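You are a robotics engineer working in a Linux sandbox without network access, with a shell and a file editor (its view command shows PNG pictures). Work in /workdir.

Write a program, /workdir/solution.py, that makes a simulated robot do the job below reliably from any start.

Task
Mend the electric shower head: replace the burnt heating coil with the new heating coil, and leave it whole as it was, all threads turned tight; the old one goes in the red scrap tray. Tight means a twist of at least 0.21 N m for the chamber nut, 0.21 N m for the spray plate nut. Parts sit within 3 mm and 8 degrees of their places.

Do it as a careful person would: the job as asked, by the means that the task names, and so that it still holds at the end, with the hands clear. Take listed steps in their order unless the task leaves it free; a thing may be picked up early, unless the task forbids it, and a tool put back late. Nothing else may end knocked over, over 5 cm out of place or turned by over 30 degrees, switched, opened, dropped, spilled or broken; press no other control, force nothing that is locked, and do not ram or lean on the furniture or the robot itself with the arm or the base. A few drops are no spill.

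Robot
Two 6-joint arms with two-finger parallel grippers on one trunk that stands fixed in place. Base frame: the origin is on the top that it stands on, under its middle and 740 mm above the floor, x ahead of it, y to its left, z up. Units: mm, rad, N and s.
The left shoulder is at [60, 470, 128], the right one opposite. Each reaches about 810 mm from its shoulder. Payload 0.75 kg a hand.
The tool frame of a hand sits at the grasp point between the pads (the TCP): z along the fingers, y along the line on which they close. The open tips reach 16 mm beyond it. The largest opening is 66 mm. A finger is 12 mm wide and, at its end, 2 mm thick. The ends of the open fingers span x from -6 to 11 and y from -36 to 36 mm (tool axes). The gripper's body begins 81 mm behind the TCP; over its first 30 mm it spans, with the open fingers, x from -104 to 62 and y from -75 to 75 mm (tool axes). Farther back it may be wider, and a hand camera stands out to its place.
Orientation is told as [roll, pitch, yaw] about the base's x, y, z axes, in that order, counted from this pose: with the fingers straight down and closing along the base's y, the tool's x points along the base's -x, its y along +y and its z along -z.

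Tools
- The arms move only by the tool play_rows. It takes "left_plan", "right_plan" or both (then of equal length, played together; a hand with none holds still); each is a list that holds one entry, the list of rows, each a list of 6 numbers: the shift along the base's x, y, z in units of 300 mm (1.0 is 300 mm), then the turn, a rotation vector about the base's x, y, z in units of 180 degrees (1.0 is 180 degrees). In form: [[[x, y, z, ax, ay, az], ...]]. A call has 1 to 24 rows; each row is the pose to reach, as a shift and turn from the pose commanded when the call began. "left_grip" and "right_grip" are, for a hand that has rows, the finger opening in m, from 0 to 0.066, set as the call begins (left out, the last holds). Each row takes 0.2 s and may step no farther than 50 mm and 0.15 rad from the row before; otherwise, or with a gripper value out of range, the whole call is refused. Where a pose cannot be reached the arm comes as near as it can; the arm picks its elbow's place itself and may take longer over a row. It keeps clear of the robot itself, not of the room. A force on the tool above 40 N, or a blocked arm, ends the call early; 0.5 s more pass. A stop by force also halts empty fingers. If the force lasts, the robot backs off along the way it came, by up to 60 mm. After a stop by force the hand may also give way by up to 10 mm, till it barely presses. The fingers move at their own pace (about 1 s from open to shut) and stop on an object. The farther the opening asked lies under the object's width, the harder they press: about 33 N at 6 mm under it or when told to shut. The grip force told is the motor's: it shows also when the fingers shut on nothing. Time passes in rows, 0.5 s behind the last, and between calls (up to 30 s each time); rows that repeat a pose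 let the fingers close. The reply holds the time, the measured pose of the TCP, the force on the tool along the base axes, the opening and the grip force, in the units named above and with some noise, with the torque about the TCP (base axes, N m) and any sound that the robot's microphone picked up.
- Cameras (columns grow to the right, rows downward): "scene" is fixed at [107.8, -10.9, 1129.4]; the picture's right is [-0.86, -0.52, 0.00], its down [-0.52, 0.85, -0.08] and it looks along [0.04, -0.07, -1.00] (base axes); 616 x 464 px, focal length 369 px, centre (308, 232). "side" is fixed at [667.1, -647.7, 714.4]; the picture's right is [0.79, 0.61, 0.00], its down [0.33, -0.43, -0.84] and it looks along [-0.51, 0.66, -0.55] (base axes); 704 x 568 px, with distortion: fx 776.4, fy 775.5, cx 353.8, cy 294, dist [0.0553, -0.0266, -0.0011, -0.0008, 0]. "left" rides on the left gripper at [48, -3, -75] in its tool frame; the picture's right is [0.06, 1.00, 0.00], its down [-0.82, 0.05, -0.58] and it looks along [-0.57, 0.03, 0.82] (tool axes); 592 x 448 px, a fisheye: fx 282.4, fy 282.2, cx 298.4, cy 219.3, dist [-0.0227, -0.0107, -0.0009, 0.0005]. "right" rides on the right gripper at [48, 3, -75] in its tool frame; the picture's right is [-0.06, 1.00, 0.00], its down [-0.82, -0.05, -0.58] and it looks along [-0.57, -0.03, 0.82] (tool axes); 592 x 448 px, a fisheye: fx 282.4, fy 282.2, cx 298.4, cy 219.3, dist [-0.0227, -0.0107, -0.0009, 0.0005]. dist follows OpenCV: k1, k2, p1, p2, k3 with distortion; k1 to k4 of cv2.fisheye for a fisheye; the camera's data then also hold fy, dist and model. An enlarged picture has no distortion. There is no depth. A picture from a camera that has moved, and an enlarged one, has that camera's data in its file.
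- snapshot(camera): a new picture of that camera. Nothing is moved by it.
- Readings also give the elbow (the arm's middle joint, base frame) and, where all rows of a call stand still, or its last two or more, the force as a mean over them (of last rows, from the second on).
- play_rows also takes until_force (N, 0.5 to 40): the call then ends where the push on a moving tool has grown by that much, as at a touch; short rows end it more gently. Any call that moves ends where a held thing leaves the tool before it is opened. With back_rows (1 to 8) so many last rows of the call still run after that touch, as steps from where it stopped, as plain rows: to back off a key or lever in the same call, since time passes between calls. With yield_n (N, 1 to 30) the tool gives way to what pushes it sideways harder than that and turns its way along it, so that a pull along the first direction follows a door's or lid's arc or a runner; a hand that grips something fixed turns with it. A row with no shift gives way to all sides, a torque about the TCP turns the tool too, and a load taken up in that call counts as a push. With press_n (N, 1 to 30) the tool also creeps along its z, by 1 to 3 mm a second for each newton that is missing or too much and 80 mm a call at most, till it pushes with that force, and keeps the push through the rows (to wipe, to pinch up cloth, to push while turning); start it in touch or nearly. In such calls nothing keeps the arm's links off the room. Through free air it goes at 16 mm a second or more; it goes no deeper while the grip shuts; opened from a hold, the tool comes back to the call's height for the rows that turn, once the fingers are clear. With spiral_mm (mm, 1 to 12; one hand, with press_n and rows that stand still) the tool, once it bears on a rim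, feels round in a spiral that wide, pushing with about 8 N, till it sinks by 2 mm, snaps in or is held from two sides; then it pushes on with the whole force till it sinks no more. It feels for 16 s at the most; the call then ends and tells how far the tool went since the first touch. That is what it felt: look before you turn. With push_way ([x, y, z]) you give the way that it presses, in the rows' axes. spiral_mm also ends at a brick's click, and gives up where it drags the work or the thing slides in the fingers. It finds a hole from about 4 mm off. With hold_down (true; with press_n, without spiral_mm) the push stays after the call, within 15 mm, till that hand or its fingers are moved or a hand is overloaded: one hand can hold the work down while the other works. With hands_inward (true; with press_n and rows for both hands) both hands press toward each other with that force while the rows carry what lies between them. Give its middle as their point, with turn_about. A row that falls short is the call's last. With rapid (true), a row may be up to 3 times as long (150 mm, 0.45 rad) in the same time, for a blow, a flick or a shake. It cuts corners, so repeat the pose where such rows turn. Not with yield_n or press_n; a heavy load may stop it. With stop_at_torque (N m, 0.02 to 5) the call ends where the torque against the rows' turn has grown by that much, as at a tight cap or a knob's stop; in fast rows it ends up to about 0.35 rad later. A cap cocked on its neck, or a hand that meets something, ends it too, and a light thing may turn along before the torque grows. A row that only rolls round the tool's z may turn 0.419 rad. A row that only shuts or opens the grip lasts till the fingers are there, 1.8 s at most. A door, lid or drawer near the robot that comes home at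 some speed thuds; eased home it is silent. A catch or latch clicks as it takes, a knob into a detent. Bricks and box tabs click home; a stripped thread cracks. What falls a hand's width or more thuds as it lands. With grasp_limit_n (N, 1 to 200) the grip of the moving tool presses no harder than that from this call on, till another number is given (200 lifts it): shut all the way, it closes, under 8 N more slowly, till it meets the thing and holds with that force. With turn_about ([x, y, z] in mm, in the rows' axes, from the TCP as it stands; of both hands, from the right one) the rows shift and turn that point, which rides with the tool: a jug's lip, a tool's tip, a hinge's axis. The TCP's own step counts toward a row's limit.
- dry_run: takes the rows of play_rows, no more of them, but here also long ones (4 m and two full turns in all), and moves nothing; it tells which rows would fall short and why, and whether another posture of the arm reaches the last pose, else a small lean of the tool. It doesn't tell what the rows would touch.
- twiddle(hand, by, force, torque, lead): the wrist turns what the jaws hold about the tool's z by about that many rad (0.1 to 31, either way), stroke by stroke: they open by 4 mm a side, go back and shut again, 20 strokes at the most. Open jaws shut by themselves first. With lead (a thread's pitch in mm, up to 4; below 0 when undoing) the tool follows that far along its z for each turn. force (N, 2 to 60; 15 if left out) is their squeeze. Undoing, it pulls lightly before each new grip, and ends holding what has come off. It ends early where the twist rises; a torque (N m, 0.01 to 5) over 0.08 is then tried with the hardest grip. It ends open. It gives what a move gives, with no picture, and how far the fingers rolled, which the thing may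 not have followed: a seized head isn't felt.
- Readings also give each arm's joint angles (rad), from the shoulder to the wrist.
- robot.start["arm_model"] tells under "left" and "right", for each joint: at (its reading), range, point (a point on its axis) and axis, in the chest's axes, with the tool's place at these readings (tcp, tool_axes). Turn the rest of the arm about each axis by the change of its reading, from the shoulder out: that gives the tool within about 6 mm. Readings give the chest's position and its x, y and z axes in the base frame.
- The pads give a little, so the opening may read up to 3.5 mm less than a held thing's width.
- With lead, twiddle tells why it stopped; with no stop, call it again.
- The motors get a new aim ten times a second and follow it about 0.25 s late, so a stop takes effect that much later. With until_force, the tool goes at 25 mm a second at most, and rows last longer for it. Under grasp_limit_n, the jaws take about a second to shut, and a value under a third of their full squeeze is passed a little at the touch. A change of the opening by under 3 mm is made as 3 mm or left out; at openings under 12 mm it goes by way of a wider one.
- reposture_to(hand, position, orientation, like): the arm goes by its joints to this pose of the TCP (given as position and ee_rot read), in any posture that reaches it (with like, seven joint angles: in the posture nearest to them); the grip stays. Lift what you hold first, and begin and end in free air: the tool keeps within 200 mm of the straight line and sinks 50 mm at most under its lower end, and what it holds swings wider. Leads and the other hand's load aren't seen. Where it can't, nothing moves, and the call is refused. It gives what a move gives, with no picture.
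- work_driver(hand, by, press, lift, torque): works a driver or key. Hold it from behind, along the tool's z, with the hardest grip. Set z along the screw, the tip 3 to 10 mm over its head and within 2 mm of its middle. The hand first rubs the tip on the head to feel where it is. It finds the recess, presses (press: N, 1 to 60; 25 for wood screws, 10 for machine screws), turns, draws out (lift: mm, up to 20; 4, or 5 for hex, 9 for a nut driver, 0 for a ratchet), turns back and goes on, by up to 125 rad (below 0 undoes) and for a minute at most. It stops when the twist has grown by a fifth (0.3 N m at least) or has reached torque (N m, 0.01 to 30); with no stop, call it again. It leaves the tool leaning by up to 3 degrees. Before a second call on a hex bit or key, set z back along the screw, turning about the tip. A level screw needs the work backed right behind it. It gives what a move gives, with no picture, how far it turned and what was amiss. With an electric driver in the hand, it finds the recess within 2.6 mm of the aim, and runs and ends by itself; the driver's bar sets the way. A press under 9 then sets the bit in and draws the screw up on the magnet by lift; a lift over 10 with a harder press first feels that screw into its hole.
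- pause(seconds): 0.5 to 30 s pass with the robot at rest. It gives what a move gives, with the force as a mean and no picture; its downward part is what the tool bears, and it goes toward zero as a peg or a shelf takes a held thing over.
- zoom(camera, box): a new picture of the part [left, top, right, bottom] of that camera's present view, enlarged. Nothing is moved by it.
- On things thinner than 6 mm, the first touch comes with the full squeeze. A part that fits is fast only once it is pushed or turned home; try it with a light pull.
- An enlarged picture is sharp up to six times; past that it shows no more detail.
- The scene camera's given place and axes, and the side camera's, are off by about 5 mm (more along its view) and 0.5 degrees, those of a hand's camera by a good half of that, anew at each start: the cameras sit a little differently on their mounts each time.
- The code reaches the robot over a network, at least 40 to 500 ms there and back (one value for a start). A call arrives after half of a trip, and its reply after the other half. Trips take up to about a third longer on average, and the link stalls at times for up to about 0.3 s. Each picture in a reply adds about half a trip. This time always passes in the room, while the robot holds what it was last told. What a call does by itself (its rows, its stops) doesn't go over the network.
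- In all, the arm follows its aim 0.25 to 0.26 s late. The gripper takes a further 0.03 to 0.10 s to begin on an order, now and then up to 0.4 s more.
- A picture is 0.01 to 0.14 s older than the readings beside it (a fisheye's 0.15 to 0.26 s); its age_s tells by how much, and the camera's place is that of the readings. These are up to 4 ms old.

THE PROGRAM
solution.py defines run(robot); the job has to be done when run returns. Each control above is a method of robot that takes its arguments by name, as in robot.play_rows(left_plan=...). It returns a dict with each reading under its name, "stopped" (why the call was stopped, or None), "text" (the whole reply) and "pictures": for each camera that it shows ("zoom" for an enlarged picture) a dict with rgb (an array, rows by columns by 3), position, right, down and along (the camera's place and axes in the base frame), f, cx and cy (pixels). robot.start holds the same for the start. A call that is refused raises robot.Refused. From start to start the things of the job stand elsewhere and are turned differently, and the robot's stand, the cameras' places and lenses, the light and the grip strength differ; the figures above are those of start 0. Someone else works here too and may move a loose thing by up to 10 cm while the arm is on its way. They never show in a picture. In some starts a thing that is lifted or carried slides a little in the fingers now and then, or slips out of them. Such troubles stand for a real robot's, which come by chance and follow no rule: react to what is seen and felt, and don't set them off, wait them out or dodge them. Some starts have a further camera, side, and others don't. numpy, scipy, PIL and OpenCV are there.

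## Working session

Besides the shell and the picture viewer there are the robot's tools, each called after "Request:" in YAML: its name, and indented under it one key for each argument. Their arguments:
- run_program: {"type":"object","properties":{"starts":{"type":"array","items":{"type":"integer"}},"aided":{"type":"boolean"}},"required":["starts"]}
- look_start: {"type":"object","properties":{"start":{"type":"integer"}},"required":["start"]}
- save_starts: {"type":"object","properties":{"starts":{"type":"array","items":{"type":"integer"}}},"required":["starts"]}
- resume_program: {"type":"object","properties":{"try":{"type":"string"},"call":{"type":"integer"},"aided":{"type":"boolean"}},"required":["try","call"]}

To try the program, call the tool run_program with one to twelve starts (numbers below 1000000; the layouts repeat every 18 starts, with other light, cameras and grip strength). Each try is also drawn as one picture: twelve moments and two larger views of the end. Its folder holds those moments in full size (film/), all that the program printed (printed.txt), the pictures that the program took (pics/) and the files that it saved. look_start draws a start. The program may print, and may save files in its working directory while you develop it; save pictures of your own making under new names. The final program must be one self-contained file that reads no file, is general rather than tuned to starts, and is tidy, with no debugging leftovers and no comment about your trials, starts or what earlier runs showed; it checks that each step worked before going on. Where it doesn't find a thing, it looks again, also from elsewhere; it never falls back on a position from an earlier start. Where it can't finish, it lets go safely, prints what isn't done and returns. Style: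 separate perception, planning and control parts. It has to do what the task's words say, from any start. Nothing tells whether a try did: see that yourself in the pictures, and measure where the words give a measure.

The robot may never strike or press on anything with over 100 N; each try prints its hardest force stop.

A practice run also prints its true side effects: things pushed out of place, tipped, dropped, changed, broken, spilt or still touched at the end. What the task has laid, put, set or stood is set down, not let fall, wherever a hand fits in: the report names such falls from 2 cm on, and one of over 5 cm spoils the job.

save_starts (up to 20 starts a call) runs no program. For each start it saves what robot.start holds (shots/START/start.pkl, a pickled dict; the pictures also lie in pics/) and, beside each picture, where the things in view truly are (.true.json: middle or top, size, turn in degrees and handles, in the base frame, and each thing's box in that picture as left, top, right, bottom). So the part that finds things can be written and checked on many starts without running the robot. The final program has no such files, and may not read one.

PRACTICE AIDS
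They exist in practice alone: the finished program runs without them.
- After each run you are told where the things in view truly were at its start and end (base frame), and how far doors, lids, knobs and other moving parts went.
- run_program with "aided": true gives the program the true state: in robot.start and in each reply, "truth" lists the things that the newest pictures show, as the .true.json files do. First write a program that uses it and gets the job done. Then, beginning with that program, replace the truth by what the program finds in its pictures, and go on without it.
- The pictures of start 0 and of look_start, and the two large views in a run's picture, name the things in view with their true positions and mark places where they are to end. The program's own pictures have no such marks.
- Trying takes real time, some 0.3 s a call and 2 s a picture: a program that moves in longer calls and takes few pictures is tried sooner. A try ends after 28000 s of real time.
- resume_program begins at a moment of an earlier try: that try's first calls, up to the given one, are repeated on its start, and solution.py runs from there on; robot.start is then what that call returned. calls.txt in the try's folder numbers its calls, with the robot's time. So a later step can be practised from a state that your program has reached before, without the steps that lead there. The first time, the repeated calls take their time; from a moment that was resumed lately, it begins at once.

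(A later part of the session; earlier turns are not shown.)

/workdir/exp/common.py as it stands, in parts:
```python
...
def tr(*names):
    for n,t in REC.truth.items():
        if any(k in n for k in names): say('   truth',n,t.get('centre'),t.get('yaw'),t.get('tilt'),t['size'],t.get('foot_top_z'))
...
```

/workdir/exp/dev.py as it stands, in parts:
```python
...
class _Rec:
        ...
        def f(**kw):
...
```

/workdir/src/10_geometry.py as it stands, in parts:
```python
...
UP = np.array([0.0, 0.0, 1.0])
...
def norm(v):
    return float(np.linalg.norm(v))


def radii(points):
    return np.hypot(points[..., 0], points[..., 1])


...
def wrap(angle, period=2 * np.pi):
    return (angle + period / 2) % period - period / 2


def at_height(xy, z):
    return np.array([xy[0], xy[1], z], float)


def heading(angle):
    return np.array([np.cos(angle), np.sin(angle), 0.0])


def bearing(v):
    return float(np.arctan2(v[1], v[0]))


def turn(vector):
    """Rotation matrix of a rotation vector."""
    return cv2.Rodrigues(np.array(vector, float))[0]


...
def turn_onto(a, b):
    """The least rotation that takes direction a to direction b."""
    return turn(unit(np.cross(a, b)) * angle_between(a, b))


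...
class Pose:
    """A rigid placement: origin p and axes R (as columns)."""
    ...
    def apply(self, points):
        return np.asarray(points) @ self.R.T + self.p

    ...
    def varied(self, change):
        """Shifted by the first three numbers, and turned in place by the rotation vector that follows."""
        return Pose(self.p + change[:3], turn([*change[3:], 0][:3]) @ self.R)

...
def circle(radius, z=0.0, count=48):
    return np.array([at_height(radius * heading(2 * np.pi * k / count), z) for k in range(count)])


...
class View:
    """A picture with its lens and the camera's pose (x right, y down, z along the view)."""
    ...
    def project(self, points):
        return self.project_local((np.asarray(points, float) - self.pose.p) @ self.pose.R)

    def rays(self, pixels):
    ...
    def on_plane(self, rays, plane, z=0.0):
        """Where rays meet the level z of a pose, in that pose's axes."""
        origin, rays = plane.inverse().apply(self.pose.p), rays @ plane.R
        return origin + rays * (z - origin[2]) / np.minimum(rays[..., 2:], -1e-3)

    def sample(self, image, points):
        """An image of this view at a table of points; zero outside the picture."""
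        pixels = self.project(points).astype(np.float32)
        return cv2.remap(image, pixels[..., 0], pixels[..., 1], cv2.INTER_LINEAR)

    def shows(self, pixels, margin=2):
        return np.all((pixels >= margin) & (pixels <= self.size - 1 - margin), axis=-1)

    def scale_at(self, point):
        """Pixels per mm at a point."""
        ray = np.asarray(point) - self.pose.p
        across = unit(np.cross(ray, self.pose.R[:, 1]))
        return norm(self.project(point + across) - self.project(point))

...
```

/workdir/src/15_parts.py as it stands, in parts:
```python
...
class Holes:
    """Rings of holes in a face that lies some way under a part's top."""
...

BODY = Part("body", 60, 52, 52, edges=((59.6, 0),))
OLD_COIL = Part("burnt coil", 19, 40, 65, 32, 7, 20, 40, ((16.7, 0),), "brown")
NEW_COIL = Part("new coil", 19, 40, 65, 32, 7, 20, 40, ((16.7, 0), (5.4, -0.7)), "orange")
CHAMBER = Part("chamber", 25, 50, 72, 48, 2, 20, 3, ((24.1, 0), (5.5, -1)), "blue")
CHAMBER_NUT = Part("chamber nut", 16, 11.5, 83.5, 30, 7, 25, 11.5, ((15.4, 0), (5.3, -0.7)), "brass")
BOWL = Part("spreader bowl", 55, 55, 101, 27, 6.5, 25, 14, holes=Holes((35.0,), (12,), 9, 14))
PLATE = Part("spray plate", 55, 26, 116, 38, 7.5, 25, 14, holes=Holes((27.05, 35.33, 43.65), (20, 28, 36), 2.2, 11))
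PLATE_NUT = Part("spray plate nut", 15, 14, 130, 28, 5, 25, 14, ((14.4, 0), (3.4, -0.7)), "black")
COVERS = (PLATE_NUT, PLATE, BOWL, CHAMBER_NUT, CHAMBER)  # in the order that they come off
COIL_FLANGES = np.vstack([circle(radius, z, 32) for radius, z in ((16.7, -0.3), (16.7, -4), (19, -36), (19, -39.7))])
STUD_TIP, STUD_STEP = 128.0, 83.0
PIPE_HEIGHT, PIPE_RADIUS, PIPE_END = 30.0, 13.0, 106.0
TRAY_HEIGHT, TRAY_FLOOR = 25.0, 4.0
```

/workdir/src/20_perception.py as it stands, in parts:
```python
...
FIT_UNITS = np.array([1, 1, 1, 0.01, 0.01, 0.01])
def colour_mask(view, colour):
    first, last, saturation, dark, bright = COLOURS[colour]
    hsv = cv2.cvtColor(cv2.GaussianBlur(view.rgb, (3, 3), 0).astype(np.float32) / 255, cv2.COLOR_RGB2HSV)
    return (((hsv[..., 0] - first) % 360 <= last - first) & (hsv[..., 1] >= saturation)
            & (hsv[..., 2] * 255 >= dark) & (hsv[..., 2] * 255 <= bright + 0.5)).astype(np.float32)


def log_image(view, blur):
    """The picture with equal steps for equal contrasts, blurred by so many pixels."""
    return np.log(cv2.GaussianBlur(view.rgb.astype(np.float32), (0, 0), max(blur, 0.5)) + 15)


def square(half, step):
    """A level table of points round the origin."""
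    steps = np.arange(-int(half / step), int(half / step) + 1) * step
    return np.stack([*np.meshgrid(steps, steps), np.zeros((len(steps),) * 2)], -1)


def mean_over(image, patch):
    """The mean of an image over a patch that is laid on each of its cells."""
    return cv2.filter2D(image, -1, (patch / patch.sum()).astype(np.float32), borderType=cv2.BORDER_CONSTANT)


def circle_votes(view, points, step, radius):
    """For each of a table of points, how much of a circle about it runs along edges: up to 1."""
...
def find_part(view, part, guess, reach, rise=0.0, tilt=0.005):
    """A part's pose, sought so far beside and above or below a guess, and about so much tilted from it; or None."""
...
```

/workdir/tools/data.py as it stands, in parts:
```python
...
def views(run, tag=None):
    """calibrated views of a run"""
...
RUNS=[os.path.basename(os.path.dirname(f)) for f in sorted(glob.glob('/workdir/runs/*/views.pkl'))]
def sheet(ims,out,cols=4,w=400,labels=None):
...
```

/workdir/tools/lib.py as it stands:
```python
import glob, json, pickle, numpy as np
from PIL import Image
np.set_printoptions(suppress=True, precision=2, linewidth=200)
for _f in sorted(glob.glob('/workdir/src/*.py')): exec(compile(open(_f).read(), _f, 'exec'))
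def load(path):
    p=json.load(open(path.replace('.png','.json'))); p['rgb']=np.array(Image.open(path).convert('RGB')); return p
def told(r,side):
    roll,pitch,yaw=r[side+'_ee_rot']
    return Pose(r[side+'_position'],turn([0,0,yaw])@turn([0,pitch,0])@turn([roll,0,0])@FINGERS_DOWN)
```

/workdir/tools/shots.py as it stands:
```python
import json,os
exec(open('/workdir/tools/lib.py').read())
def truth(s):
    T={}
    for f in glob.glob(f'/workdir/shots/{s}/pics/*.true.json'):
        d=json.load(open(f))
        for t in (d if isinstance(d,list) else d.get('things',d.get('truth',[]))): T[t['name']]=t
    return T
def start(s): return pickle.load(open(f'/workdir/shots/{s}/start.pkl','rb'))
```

View /workdir/v/a.png

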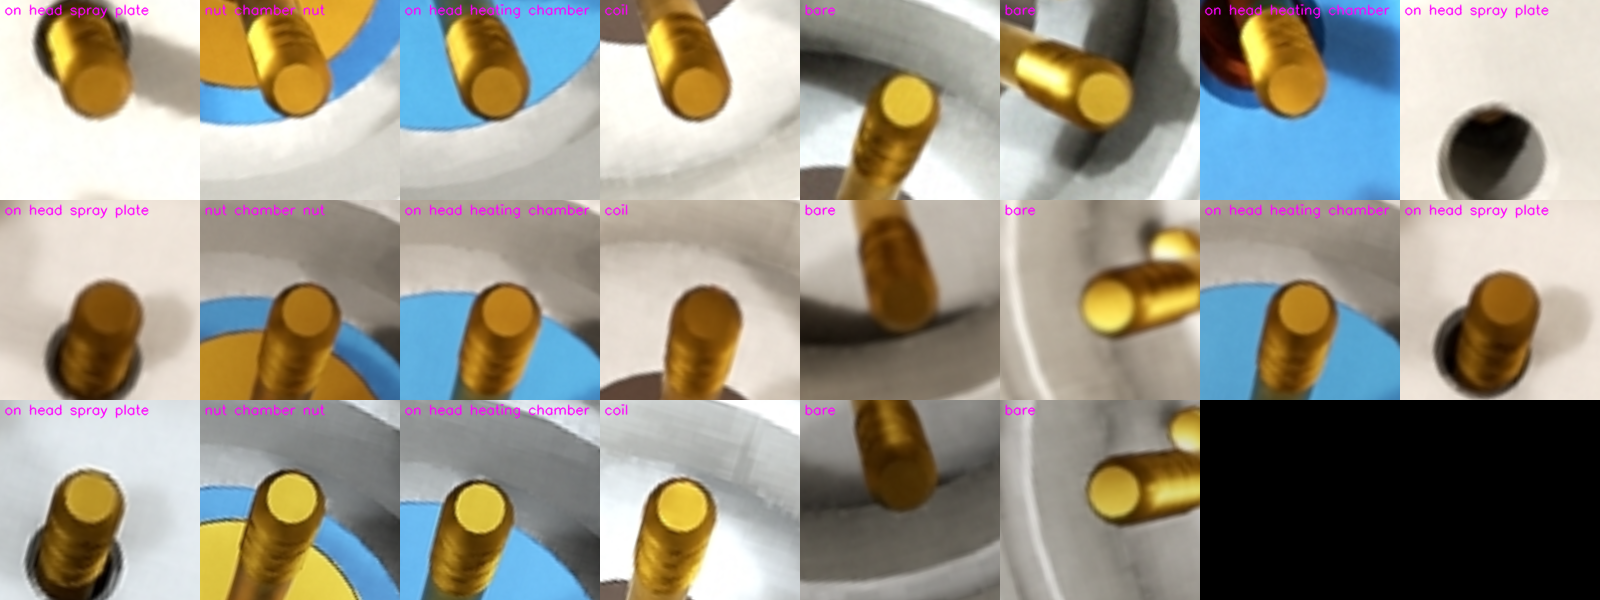

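```bash
cd /workdir; python3 - <<'EOF'
s=open('src/15_parts.py').read()
s=s.replace('edges=((59.6, 0),)','edges=((60.1, 0),)')
s=s.replace('((16.7, 0),), "brown"','((16.9, -0.8),), "brown"').replace('((16.7, 0), (5.4, -0.7)), "orange"','((16.9, -0.8), (5.5, -1)), "orange"')
s=s.replace('((24.1, 0), (5.5, -1))','((24.4, -1.4), (5.5, -1))').replace('((15.4, 0), (5.3, -0.7))','((15.65, -0.8), (5.3, -0.7))').replace('((14.4, 0), (3.4, -0.7))','((14.65, -0.8), (3.4, -0.7))')
s=s.replace('Holes((35.0,), (12,), 9, 14)','Holes((34.0,), (12,), 9, 13)')
s=s.replace('STUD_TIP, STUD_STEP = 128.0, 83.0','STUD_TIP, STUD_STEP = 128.0, 83.0\nSTUD_END = np.vstack([circle(2.1, 0, 24), circle(3, -1.3, 24), circle(3, -8, 24)])')
open('src/15_parts.py','w').write(s)
EOF
cat >> src/20_perception.py <<'EOF'


def find_tip(view, guess):
    """The tip of the upright stud within a few mm of a guess at its height, or None."""
    step, grid, level = 0.1, square(11, 0.1), Pose(guess)
    near = square(5, step)
    outline = view.on_plane(view.rays(view.project(STUD_END + guess)), level)[:, :2]
    inside = np.zeros(near.shape[:2], np.uint8)
    cv2.fillConvexPoly(inside, cv2.convexHull(np.round(outline / step + len(near) // 2).astype(np.int32)), 1)
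    outside = ndimage.distance_transform_edt(inside == 0) * step
    brass = view.sample(colour_mask(view, "brass"), grid + guess)
    score = (mean_over(brass, inside * (radii(near) < 4))
             - mean_over(brass, (outside > 0) & (outside < 1.2) & (radii(near) < 4))) * (radii(grid) < 5)
    return guess + grid.reshape(-1, 3)[score.argmax()] if score.max() > 0.7 else None


# --- wide views

def peaks(score, points, apart, least):
    """The points at a score's local maxima, best first."""
    rows, columns = np.nonzero((score == ndimage.maximum_filter(score, apart)) & (score > least))
    order = np.argsort(-score[rows, columns])
    return list(points[rows[order], columns[order]])


def find_heads(view, middle, half):
    """Places where a white disc bears a black nut, likeliest first."""
    step = 3.0
    grid, around = square(half, step) + middle, radii(square(50, step))
    light = log_image(view, 0.5).min(-1)
    face = view.sample(light, grid + UP * (PLATE.top - PLATE.holes.under_top))
    nut = view.sample(light, grid + UP * PLATE_NUT.top)
    band = (around > 30) & (around < 47)
    white = mean_over(face, band)
    mottle = np.sqrt(np.maximum(mean_over(face ** 2, band) - white ** 2, 0))
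    contrast = np.minimum(white - mean_over(nut, (around > 3) & (around < 12)), 1.0) - 2 * mottle
    rim = circle_votes(view, grid + UP * (PLATE.top - PLATE.holes.under_top), step, 53)
    return [at_height(p, 0) for p in peaks(np.minimum(contrast, 2 * rim), grid, 15, 0.2)[:3]]


def find_pipe(views, stud):
    """The bearing of the pipe from the stud, or None."""
    bearings = np.radians(np.arange(360.0))
    along = np.stack([np.cos(bearings), np.sin(bearings), 0 * bearings], -1)[:, None]
    across, lengths = np.cross(UP, along), np.linspace(72, PIPE_END - 4, 12)[:, None]
    score = 0
    for view in views:
        light = log_image(view, 0.5).min(-1)

        def strip(offset):
            return view.sample(light, at_height(stud, PIPE_HEIGHT) + lengths * along + offset * across)

        middle = np.min([strip(offset) for offset in (-7, 0, 7)], 0)
        flanks = [strip(side * (PIPE_RADIUS + 5)) for side in (-1, 1)]
        score = score + np.clip(middle - np.max(flanks, 0), 0, 0.4).mean(1) * (np.min(flanks, (0, 2)) > 3.5)
    score = ndimage.gaussian_filter1d(score, 2.0, mode="wrap") / len(views)
    view.score = np.sort(score)[[-1, -25]]
    return wrap(bearings[score.argmax()]) if score.max() > 0.04 else None


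def find_patches(view, colour, z, middle, half, step=2.0):
    """Patches of a colour as they would lie at height z: their smallest rectangles, and the area in that colour."""
    grid = square(half, step) + at_height(middle, z)
    mask = (view.sample(colour_mask(view, colour), grid) > 0.5).astype(np.uint8)
    count, labels = cv2.connectedComponents(cv2.morphologyEx(mask, cv2.MORPH_CLOSE, np.ones((5, 5), np.uint8)))
    patches = []
    for label in range(1, count):
        points = grid[(labels == label) & (mask > 0)][:, :2].astype(np.float32)
        if len(points) * step ** 2 > 200:
            centre, sides, angle = cv2.minAreaRect(points)
            patches.append((at_height(centre, z), np.array(sides), np.radians(angle), len(points) * step ** 2))
    return patches


def find_tray(view, middle, half):
    """The tray's middle, with x along its longer side; or None."""
    for centre, sides, angle, area in find_patches(view, "red", TRAY_HEIGHT, middle, half):
        if 85 < sides.min() < 125 and 110 < sides.max() < 160 and area > 0.6 * sides.prod():
            return Pose(at_height(centre, 0), turn(UP * (angle + np.pi / 2 * sides.argmax())))
    return None


def find_coil_places(view, middle, half):
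    """Middles of the orange patches that are as large as the new coil, nearest first."""
    places = [centre for centre, sides, _, area in find_patches(view, "orange", 28, middle, half)
              if 25 < sides.min() and sides.max() < 85 and area > 0.3 * sides.prod()]
    return sorted(places, key=lambda place: radii(place - middle))


def fit_coil(views, middle):
    """The new coil's pose, standing or not, from its outline in views from two sides; or None."""
    directions = circle(1, 0, 24)[:, :2].T
    outlines = []
    for view in views:
        size = int(3 * view.scale_at(middle)) | 1
        mask = cv2.morphologyEx(colour_mask(view, "orange").astype(np.uint8), cv2.MORPH_OPEN, np.ones((3, 3)))
        count, labels, stats, centres = cv2.connectedComponentsWithStats(cv2.dilate(mask, np.ones((size, size))))
        near = np.linalg.norm(centres - view.project(middle), axis=1) < 32 * view.scale_at(middle)
        pixels = np.argwhere((near & (stats[:, 4] > 8 * size ** 2))[labels] & (mask > 0))[:, ::-1]
        if len(pixels) == 0:
            return None
        outlines.append((pixels @ directions).max(0))

    def misfit(x, start):
        points = start.varied(x).apply(COIL_FLANGES + UP * NEW_COIL.height / 2)
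        return np.concatenate([((view.project(points) @ directions).max(0) - outline) / view.scale_at(middle)
                               for view, outline in zip(views, outlines)])

    fits = []
    for axis in (UP, *circle(1, 0, 4), -UP + [0.1, 0, 0]):
        start = Pose(middle, turn_onto(UP, axis))
        fit = least_squares(misfit, np.zeros(6), args=(start,), loss="soft_l1", f_scale=0.5, x_scale=FIT_UNITS,
                            max_nfev=30)
        fits.append((float(np.abs(fit.fun).mean()), start.varied(fit.x)))
    miss, pose = min(fits, key=lambda fit: fit[0])
    views[0].fits = sorted(round(f[0], 2) for f in fits)
    return Pose(pose.p + pose.axis * NEW_COIL.height / 2, turn_onto(UP, pose.axis)) if miss < 0.8 else None


def bare_table(view, points, step):
    """Which of a table of points are seen to lie on a wide, plain grey surface."""
    image = log_image(view, 0.8)
    flat = view.sample(image, points)
    grey = flat.mean(-1)
    slope = np.hypot(*np.gradient(grey, step))
    plain = (slope < 0.022) & (np.ptp(flat, axis=-1) < 0.3) & (grey > 4.0) & view.shows(view.project(points))
    plain = ndimage.binary_opening(plain, iterations=2)
    labels, count = ndimage.label(plain)
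    return plain & (np.bincount(labels.ravel()) * step ** 2 > 15000)[labels]
EOF
cat > tools/t_wide.py <<'EOF'
exec(open('/workdir/tools/shots.py').read()); exec(open('/workdir/tools/data.py').read().split('\n',1)[1])
import time
M=np.array([150.,0,0]); ims=[]
for s in range(36):
    T=truth(s); b=T['shower head body']; a=np.radians(b['yaw']+90); c=at_height(np.array(b['centre'])-23*heading(a),0)
    v=View(load(f'shots/{s}/pics/000_scene.png')); t0=time.time()
    H=find_heads(v,M,380); tr=find_tray(v,M,420); C=find_coil_places(v,M,420); n=np.array(T['new heating coil']['centre'])
    p=find_pipe([v],H[0]) if H else None
    print(s,[int(norm(h-c)) for h in H],'tray',tr and int(radii(tr.p-T['red scrap tray']['centre'])),'coil',[int(radii(x-n)) for x in C],'pipe',p and round(np.degrees(wrap(p-a))),'%.1f'%(time.time()-t0))
    G=square(420,4)+M; im=v.sample(v.rgb,G); f=bare_table(v,G,4); im[f]=im[f]*0.6+np.array([0,100,0]); ims.append(im)
sheet(ims,'v/a.png',9,211,[str(s) for s in range(36)])
EOF
python3 tools/t_wide.py; sed -i 's/    if t\[.tilt.\]>2 or not v.zoom: continue/    if t["tilt"]>2 or not v.zoom or (v.run=="024_start0" and v.n>340) or (v.run=="023_start4" and v.n>200): continue/' tools/t_reg.py; python3 tools/t_reg.py | grep slope; cp v/a.png v/c.png; python3 tools/t_wide.py >/dev/null
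```

```text
0 [11, 443, 391] tray 10 coil [9, 484] pipe 0 0.1
1 [1, 371, 337] tray 1 coil [5] pipe 0 0.1
2 [5, 293, 324] tray 7 coil [7] pipe 0 0.1
3 [6, 442, 361] tray 2 coil [465, 366, 0, 509, 635] pipe -3 0.1
4 [1, 245] tray 3 coil [4] pipe 1 0.1
5 [2, 310, 324] tray 2 coil [8] pipe 0.0 0.1
6 [18, 361, 214] tray 21 coil [13, 559] pipe -1 0.1
7 [5, 518, 447] tray 12 coil [13] pipe -1 0.1
8 [10] tray 7 coil [2] pipe 0 0.1
9 [17, 320, 256] tray 20 coil [11] pipe -2 0.1
10 [6, 229, 306] tray 7 coil [2, 514] pipe -3 0.1
11 [10] tray 11 coil [7] pipe -1 0.1
12 [6, 260] tray 3 coil [1, 600, 588] pipe 3 0.1
13 [4, 425, 386] tray 7 coil [12] pipe -4 0.1
14 [5, 355, 381] tray 6 coil [7, 443, 617] pipe 0 0.1
15 [11, 197] tray 11 coil [7, 486] pipe 0 0.1
16 [13, 275, 305] tray 14 coil [11, 505] pipe 0 0.1
17 [10, 422, 387] tray 9 coil [8, 314, 373] pipe -3 0.1
18 [15, 386, 432] tray 15 coil [11] pipe -1 0.1
19 [11, 324, 314] tray 12 coil [9] pipe -2 0.1
20 [5, 316, 279] tray 13 coil [11, 519] pipe -3 0.1
21 [16, 349, 383] tray 14 coil [12] pipe 1 0.1
22 [6, 236, 247] tray 5 coil [4, 484] pipe -3 0.1
23 [7, 321, 310] tray 3 coil [7, 698, 733] pipe 0.0 0.1
24 [8, 363, 269] tray 8 coil [3] pipe -4 0.1
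25 [8, 496, 428] tray 5 coil [6] pipe 0 0.1
26 [8, 299, 230] tray 8 coil [6] pipe 2 0.1
27 [12] tray 13 coil [8] pipe -2 0.1
28 [10, 313, 294] tray 13 coil [582, 628, 10, 660, 485] pipe -1 0.1
29 [11, 305, 368] tray 8 coil [7, 562] pipe 1 0.1
30 [7] tray 4 coil [2] pipe 5 0.1
31 [5, 424, 388] tray 10 coil [7] pipe 1 0.1
32 [8, 380, 355] tray 11 coil [338, 388, 454, 212, 460, 546, 457, 411, 525, 415, 608, 217] pipe 1 0.1
33 [7, 361, 203] tray 3 coil [0, 496] pipe 4 0.1
34 [7, 282, 320] tray 11 coil [12, 510] pipe 1 0.1
35 [9, 417, 385] tray 5 coil [4] pipe 0 0.1
spray plate nut slope 0.0298 icpt -3.49 sd 1.00 75.0 133.0
spray plate slope 0.0040 icpt -0.55 sd 0.32 90.0 148.0
spreader bowl slope -0.0034 icpt 0.82 sd 0.41 89.0 160.0
chamber nut slope 0.0270 icpt -3.49 sd 1.01 84.0 160.0
chamber slope 0.0069 icpt -1.12 sd 0.27 75.0 175.0
burnt coil slope 0.0078 icpt -0.77 sd 0.52 86.0 177.0
body slope -0.1756 icpt 31.91 sd 0.11 179.0 183.0
new coil slope 0.0184 icpt -2.34 sd 1.10 81.0 176.0
```

View /workdir/v/a.png

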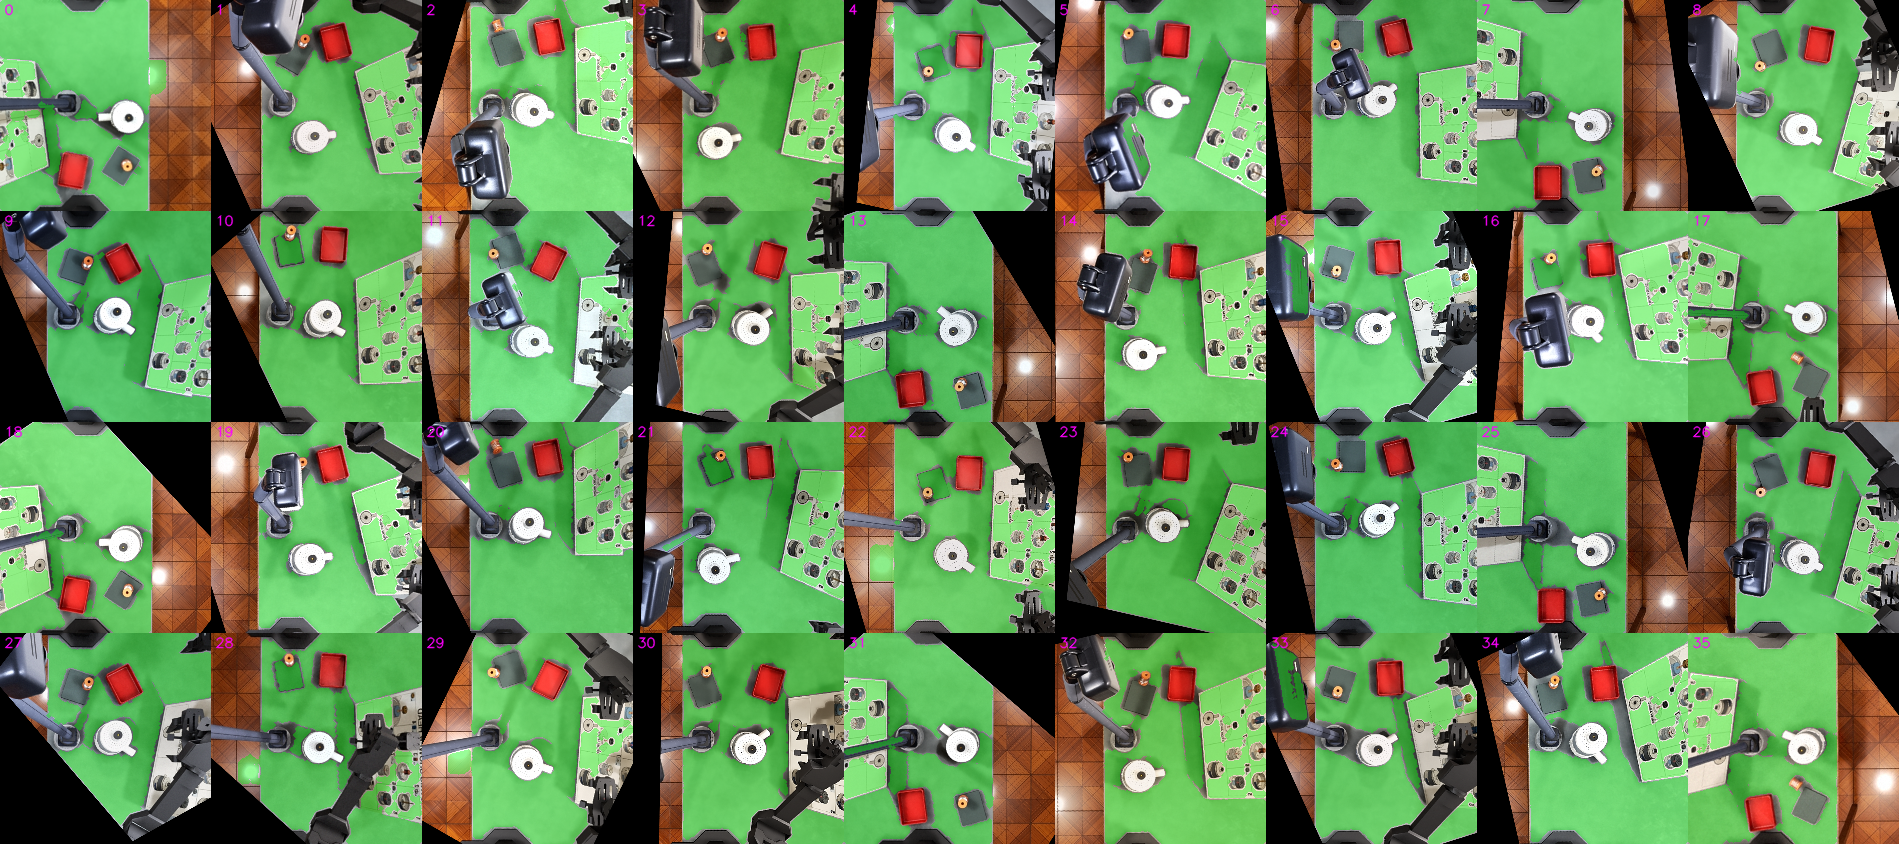

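```bash
cd /workdir; python3 - <<'EOF'
s=open('src/20_perception.py').read()
a=s.index('def find_coil_places'); b=s.index('def fit_coil')
s=s[:a]+'''def find_places(view, part, middle, half):
    """Middles of the patches on the grey table that have a part's colour and size, nearest first."""
    coloured = (np.ptp(log_image(view, 1.0), axis=-1) > 0.5).astype(np.float32)
    places = [centre for centre, sides, _, area in find_patches(view, part.colour, part.height / 2, middle, half)
              if 1.3 * part.radius < sides.min() and sides.max() < 2.4 * part.radius + part.height
              and area > 0.3 * sides.prod() and view.sample(coloured, circle(60)[None] + centre).mean() < 0.4]
    return sorted(places, key=lambda place: radii(place - middle))


'''+s[b:]
a=s.index('def bare_table')
s=s[:a]+'''def bare_table(view, points, step):
    """Which of a table of points are seen to lie on the wide, plain grey table top."""
    image = log_image(view, 0.8)
    flat = view.sample(image, points)
    grey = flat.mean(-1)
    lines = np.abs(cv2.Laplacian(image.mean(-1), -1, ksize=3))
    plain = ((np.hypot(*np.gradient(grey, step)) < 0.02) & (view.sample(cv2.dilate(lines, None), points) < 0.15)
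             & (np.ptp(flat, axis=-1) < 0.3) & (grey > 4.0) & view.shows(view.project(points)))
    labels, count = ndimage.label(ndimage.binary_opening(plain, iterations=2))
    areas = np.bincount(labels.ravel()) * step ** 2
    areas[0] = 0
    shades = np.array(ndimage.median(grey, labels, np.arange(count + 1)))
    return ((areas > 20000) & (np.abs(shades - shades[areas.argmax()]) < 0.2))[labels]
'''
open('src/20_perception.py','w').write(s)
EOF
sed -i 's/C=find_coil_places(v,M,420)/C=find_places(v,NEW_COIL,M,420)/' tools/t_wide.py
cat >> tools/t_wide.py <<'EOF'
for r in RUNS:
  for v in views(r,'overview'):
    G=square(420,4)+M; im=v.sample(v.rgb,G); f=bare_table(v,G,4); im[f]=im[f]*0.6+np.array([0,100,0]); ims.append(im)
    T=v.truth; b=T['shower head body']; a=np.radians(b['yaw']+90); c=at_height(np.array(b['centre'])-23*heading(a),0)
    H=find_heads(v,M,380); tr=find_tray(v,M,420); C=find_places(v,NEW_COIL,M,420); n=T.get('new heating coil',{'centre':[0,0,0]})['centre']
    print(r,v.side,[int(norm(h-c)) for h in H],'tray',tr and int(radii(tr.p-T['red scrap tray']['centre'])),'coil',[int(radii(x-n)) for x in C])
sheet(ims,'v/a.png',9,211,[str(s) for s in range(len(ims))])
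EOF
python3 tools/t_wide.py | sed -E 's/^([0-9]+) \[.*coil (\[.*\]) pipe.*/\1\2/' | tr '\n' ';'
cat > tools/t_coil.py <<'EOF'
exec(open('/workdir/tools/data.py').read())
import time
for r in RUNS:
    V=views(r,'new coil'); t=V[0].truth['new heating coil']; c=np.array(t['centre'])
    for pair in ((0,1),(1,2)):
        t0=time.time(); vs=[V[i] for i in pair]; p=fit_coil(vs,at_height(c+[4,-3,0],22))
        print(r,pair,p and (p.p-20*p.axis-c,round(np.degrees(p.tilt),1),round(np.degrees(bearing(p.axis)))),t['tilt'],vs[0].fits,'%.1f'%(time.time()-t0))
for r in RUNS:
    V=views(r,'survey'); out=[]
    for vs in (V[:7],V[7:],V[:1],views(r,'pipe bearing'),views(r,'pipe')[:1],views(r,'bare')[:1],views(r,'coil')[:1]):
        if not vs: continue
        b=vs[-1].truth['shower head body']; a=np.radians(b['yaw']+90); c=at_height(np.array(b['centre'])-23*heading(a),0)
        p=find_pipe(vs,c); out.append('%s %s'%(p and round(np.degrees(wrap(p-a))),vs[-1].score))
    print(r,' | '.join(out))
for r in RUNS[5:]:
    out=[]
    for v in views(r,['on head','nut chamber','coil','bare']):
        part={'on head spray plate':PLATE,'on head spreader bowl':BOWL,'nut chamber nut':CHAMBER_NUT,'on head chamber nut':CHAMBER_NUT,'on head heating chamber':CHAMBER,'coil':OLD_COIL,'bare':BODY,'on head new heating coil':NEW_COIL}.get(v.tag)
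        if not part or (r=='024_start0' and v.n>340): continue
        b=v.truth['shower head body']; a=np.radians(b['yaw']+90); c=at_height(np.array(b['centre'])-23*heading(a),0)
        p=find_part(v,part,Pose(c+UP*part.top),10); tip=find_tip(v,at_height(p.p,128))
        out.append('%s %s z%.1f'%(part.name[:9],None if tip is None else (tip-p.p)[:2].round(1),p.p[2]-part.top))
    print(r,'; '.join(out))
EOF
echo; python3 tools/t_coil.py
```

```text
0[7];1[9, 462];2[5];3[468, 4, 369, 506, 637];4[3];5[10];6[10];7[16];8[3];9[9];10[7, 518];11[5];12[3, 605, 592];13[16];14[5, 452, 622];15[6, 492];16[10, 512];17[6, 317, 377];18[10];19[12];20[9];21[13];22[3, 487];23[7, 703, 739];24[2];25[8];26[6];27[6];28[583, 619, 8, 663, 493];29[9];30[1];31[4];32[337, 387, 457, 205, 463, 549, 460, 529, 419, 611, 219];33[2, 501];34[10, 517];35[3];023_start0 left [170, 3, 286] tray 7 coil [0];023_start0 right [318, 13] tray None coil [];023_start2 left [13, 285, 156] tray 19 coil [];023_start2 right [3, 158] tray 3 coil [10];023_start3 left [3, 393] tray 17 coil [];023_start3 right [8, 159, 290] tray 0 coil [255, 4];023_start4 left [177, 14] tray 12 coil [];023_start4 right [5, 157] tray 5 coil [5];023_start8 left [13] tray None coil [];023_start8 right [3, 273, 157] tray 0 coil [326, 2];024_start0 left [174, 3, 289] tray 5 coil [2];024_start0 right [321, 13, 320] tray None coil [];024_start1 left [3, 336] tray 15 coil [];024_start1 right [11, 162] tray 3 coil [3];024_start3 left [3, 395] tray 17 coil [];024_start3 right [5, 290, 153] tray 0 coil [248, 4];024_start5 left [1] tray 18 coil [];024_start5 right [7, 156] tray 0 coil [1];
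023_start0 (0, 1) (array([-2.  ,  0.86, -0.65]), np.float64(1.3), 14) 0 [0.24, 0.62, 2.8, 2.88, 2.89, 2.95] 0.2
023_start0 (1, 2) (array([-1.95,  0.68, -0.23]), np.float64(0.5), 11) 0 [0.26, 0.83, 3.26, 3.26, 3.35, 3.37] 0.1
023_start2 (0, 1) (array([ 8.77, -5.07, -0.7 ]), np.float64(89.1), -107) 93 [0.39, 0.39, 1.01, 1.16, 1.78, 1.85] 0.1
023_start2 (1, 2) (array([ 8.57, -4.71, -1.64]), np.float64(89.7), -108) 93 [0.44, 0.44, 0.95, 0.95, 1.87, 1.9] 0.1
023_start3 (0, 1) (array([ 4.58, -1.18, -0.38]), np.float64(1.1), 169) 0 [0.27, 0.64, 2.6, 2.62, 2.67, 2.73] 0.1
023_start3 (1, 2) (array([ 4.73, -1.23,  0.22]), np.float64(0.2), -118) 0 [0.31, 0.84, 2.82, 2.86, 3.5, 3.58] 0.1
023_start4 (0, 1) (array([-0.91,  0.31, -0.4 ]), np.float64(0.7), 168) 0 [0.22, 0.65, 2.5, 2.5, 2.52, 2.59] 0.1
023_start4 (1, 2) (array([-0.98,  0.42, -0.8 ]), np.float64(0.4), 111) 0 [0.26, 0.77, 2.98, 2.98, 3.52, 3.55] 0.1
023_start8 (0, 1) (array([ 1.9 , -1.52, -0.07]), np.float64(20.1), 160) 19 [0.14, 0.66, 1.75, 1.79, 1.83, 2.73] 0.1
023_start8 (1, 2) (array([ 1.85, -1.45, -0.  ]), np.float64(20.3), 160) 19 [0.19, 0.81, 2.31, 2.66, 2.88, 2.92] 0.1
024_start0 (0, 1) (array([-1.65,  0.91, -0.72]), np.float64(1.1), 11) 0 [0.21, 0.62, 2.7, 2.83, 2.87, 2.95] 0.1
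024_start0 (1, 2) (array([-1.59,  0.68, -0.27]), np.float64(0.4), 10) 0 [0.27, 0.84, 3.26, 3.28, 3.36, 3.37] 0.1
024_start1 (0, 1) (array([-1.9 ,  0.14,  1.71]), np.float64(0.6), -154) 0 [0.19, 0.63, 2.46, 2.49, 2.57, 2.64] 0.1
024_start1 (1, 2) (array([-1.83,  0.09,  1.73]), np.float64(0.4), -150) 0 [0.14, 0.8, 2.91, 2.96, 3.6, 3.62] 0.1
024_start3 (0, 1) (array([ 5.52, -0.84, -0.31]), np.float64(1.0), 166) 0 [0.28, 0.65, 2.55, 2.56, 2.62, 2.7] 0.1
024_start3 (1, 2) (array([ 5.46, -0.82, -0.41]), np.float64(0.2), -176) 0 [0.35, 0.86, 2.81, 2.85, 3.47, 3.56] 0.1
024_start5 (0, 1) (array([ 3.97, -2.12,  1.58]), np.float64(0.1), 148) 0 [0.16, 0.65, 2.58, 2.65, 2.78, 2.8] 0.1
024_start5 (1, 2) (array([ 3.85, -1.84,  1.29]), np.float64(0.1), 144) 0 [0.25, 0.8, 3.04, 3.13, 3.62, 3.66] 0.1
023_start0 1 [0.15 0.01] | -4 [0.04 0.01] | 12 [0.12 0.02] | 1 [0.34 0.01] | 1 [0.34 0.01]
023_start2 1 [0.14 0.01] | 1 [0.06 0.01] | -6 [0.17 0.01] | 0 [0.3  0.01] | 0 [0.3  0.01]
023_start3 0 [0.07 0.01] | 0 [0.1  0.01] | -6 [0.11 0.02] | 0 [0.24 0.01] | 0 [0.24 0.01]
023_start4 0 [0.21 0.01] | 0 [0.05 0.02] | 0 [0.25 0.  ] | -1 [0.33 0.  ] | -1 [0.33 0.  ]
023_start8 -1 [0.15 0.01] | -1 [0.08 0.01] | -5 [0.21 0.01] | 0 [0.27 0.  ] | 0 [0.27 0.  ]
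024_start0 0 [0.15 0.01] | -3 [0.04 0.01] | 12 [0.12 0.02] | 0 [0.34 0.01] | 0 [0.34 0.01] | 159 [0.05 0.03] | 1 [0.22 0.03]
024_start1 0 [0.07 0.01] | 0 [0.05 0.01] | 0 [0.13 0.01] | 0 [0.18 0.01] | 0 [0.18 0.01] | 23 [0.04 0.01] | -1 [0.35 0.03]
024_start3 0 [0.08 0.01] | 1 [0.1  0.01] | -5 [0.09 0.02] | 0 [0.24 0.01] | 0 [0.24 0.01] | 161 [0.11 0.04] | 0 [0.35 0.02]
024_start5 0.0 [0.08 0.01] | 2 [0.1  0.01] | 2 [0.07 0.01] | 0 [0.23 0.03] | 0 [0.23 0.03] | 1 [0.35 0.04]
024_start0 spray pla [-0.1 -0.6] z0.3; spreader  [-0.1 -0.6] z0.7; chamber n [0.2 0. ] z1.4; chamber [ 0.  -0.7] z0.1; burnt coi [0.2 0. ] z0.6
024_start1 spray pla [-0.4  0.1] z-0.1; spreader  [-0.9  0.8] z0.2; chamber n [-0.1  0.4] z0.1; chamber [0.  0.8] z-0.2; burnt coi [0.3 0.1] z0.9; body [-0.2 -0.8] z-0.3; body [0.8 0.2] z-0.1; new coil [ 0.  -0.1] z-0.3
024_start3 spray pla [-0.1  0.9] z-0.2; spreader  [-0.1  0.7] z0.5; chamber n [0.1 0.1] z0.7; chamber [-0.2  0.6] z-0.2; burnt coi [0.  0.1] z-0.1; body [0.2 0.5] z0.5; body [0.2 0.4] z0.3; new coil None z1.0; chamber [-0.3  1.4] z-0.0; chamber n [ 0.8 -0.4] z0.9; spreader  [-0.2  0.8] z0.3; spray pla [0.5 1.1] z0.1
024_start5 spray pla [-0.2  0.7] z0.3; spreader  [-0.2  0.6] z0.9; chamber n [-0.2  0.1] z0.7; chamber [-0.4  0.5] z0.2; burnt coi [-0.2 -0.2] z1.0
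```

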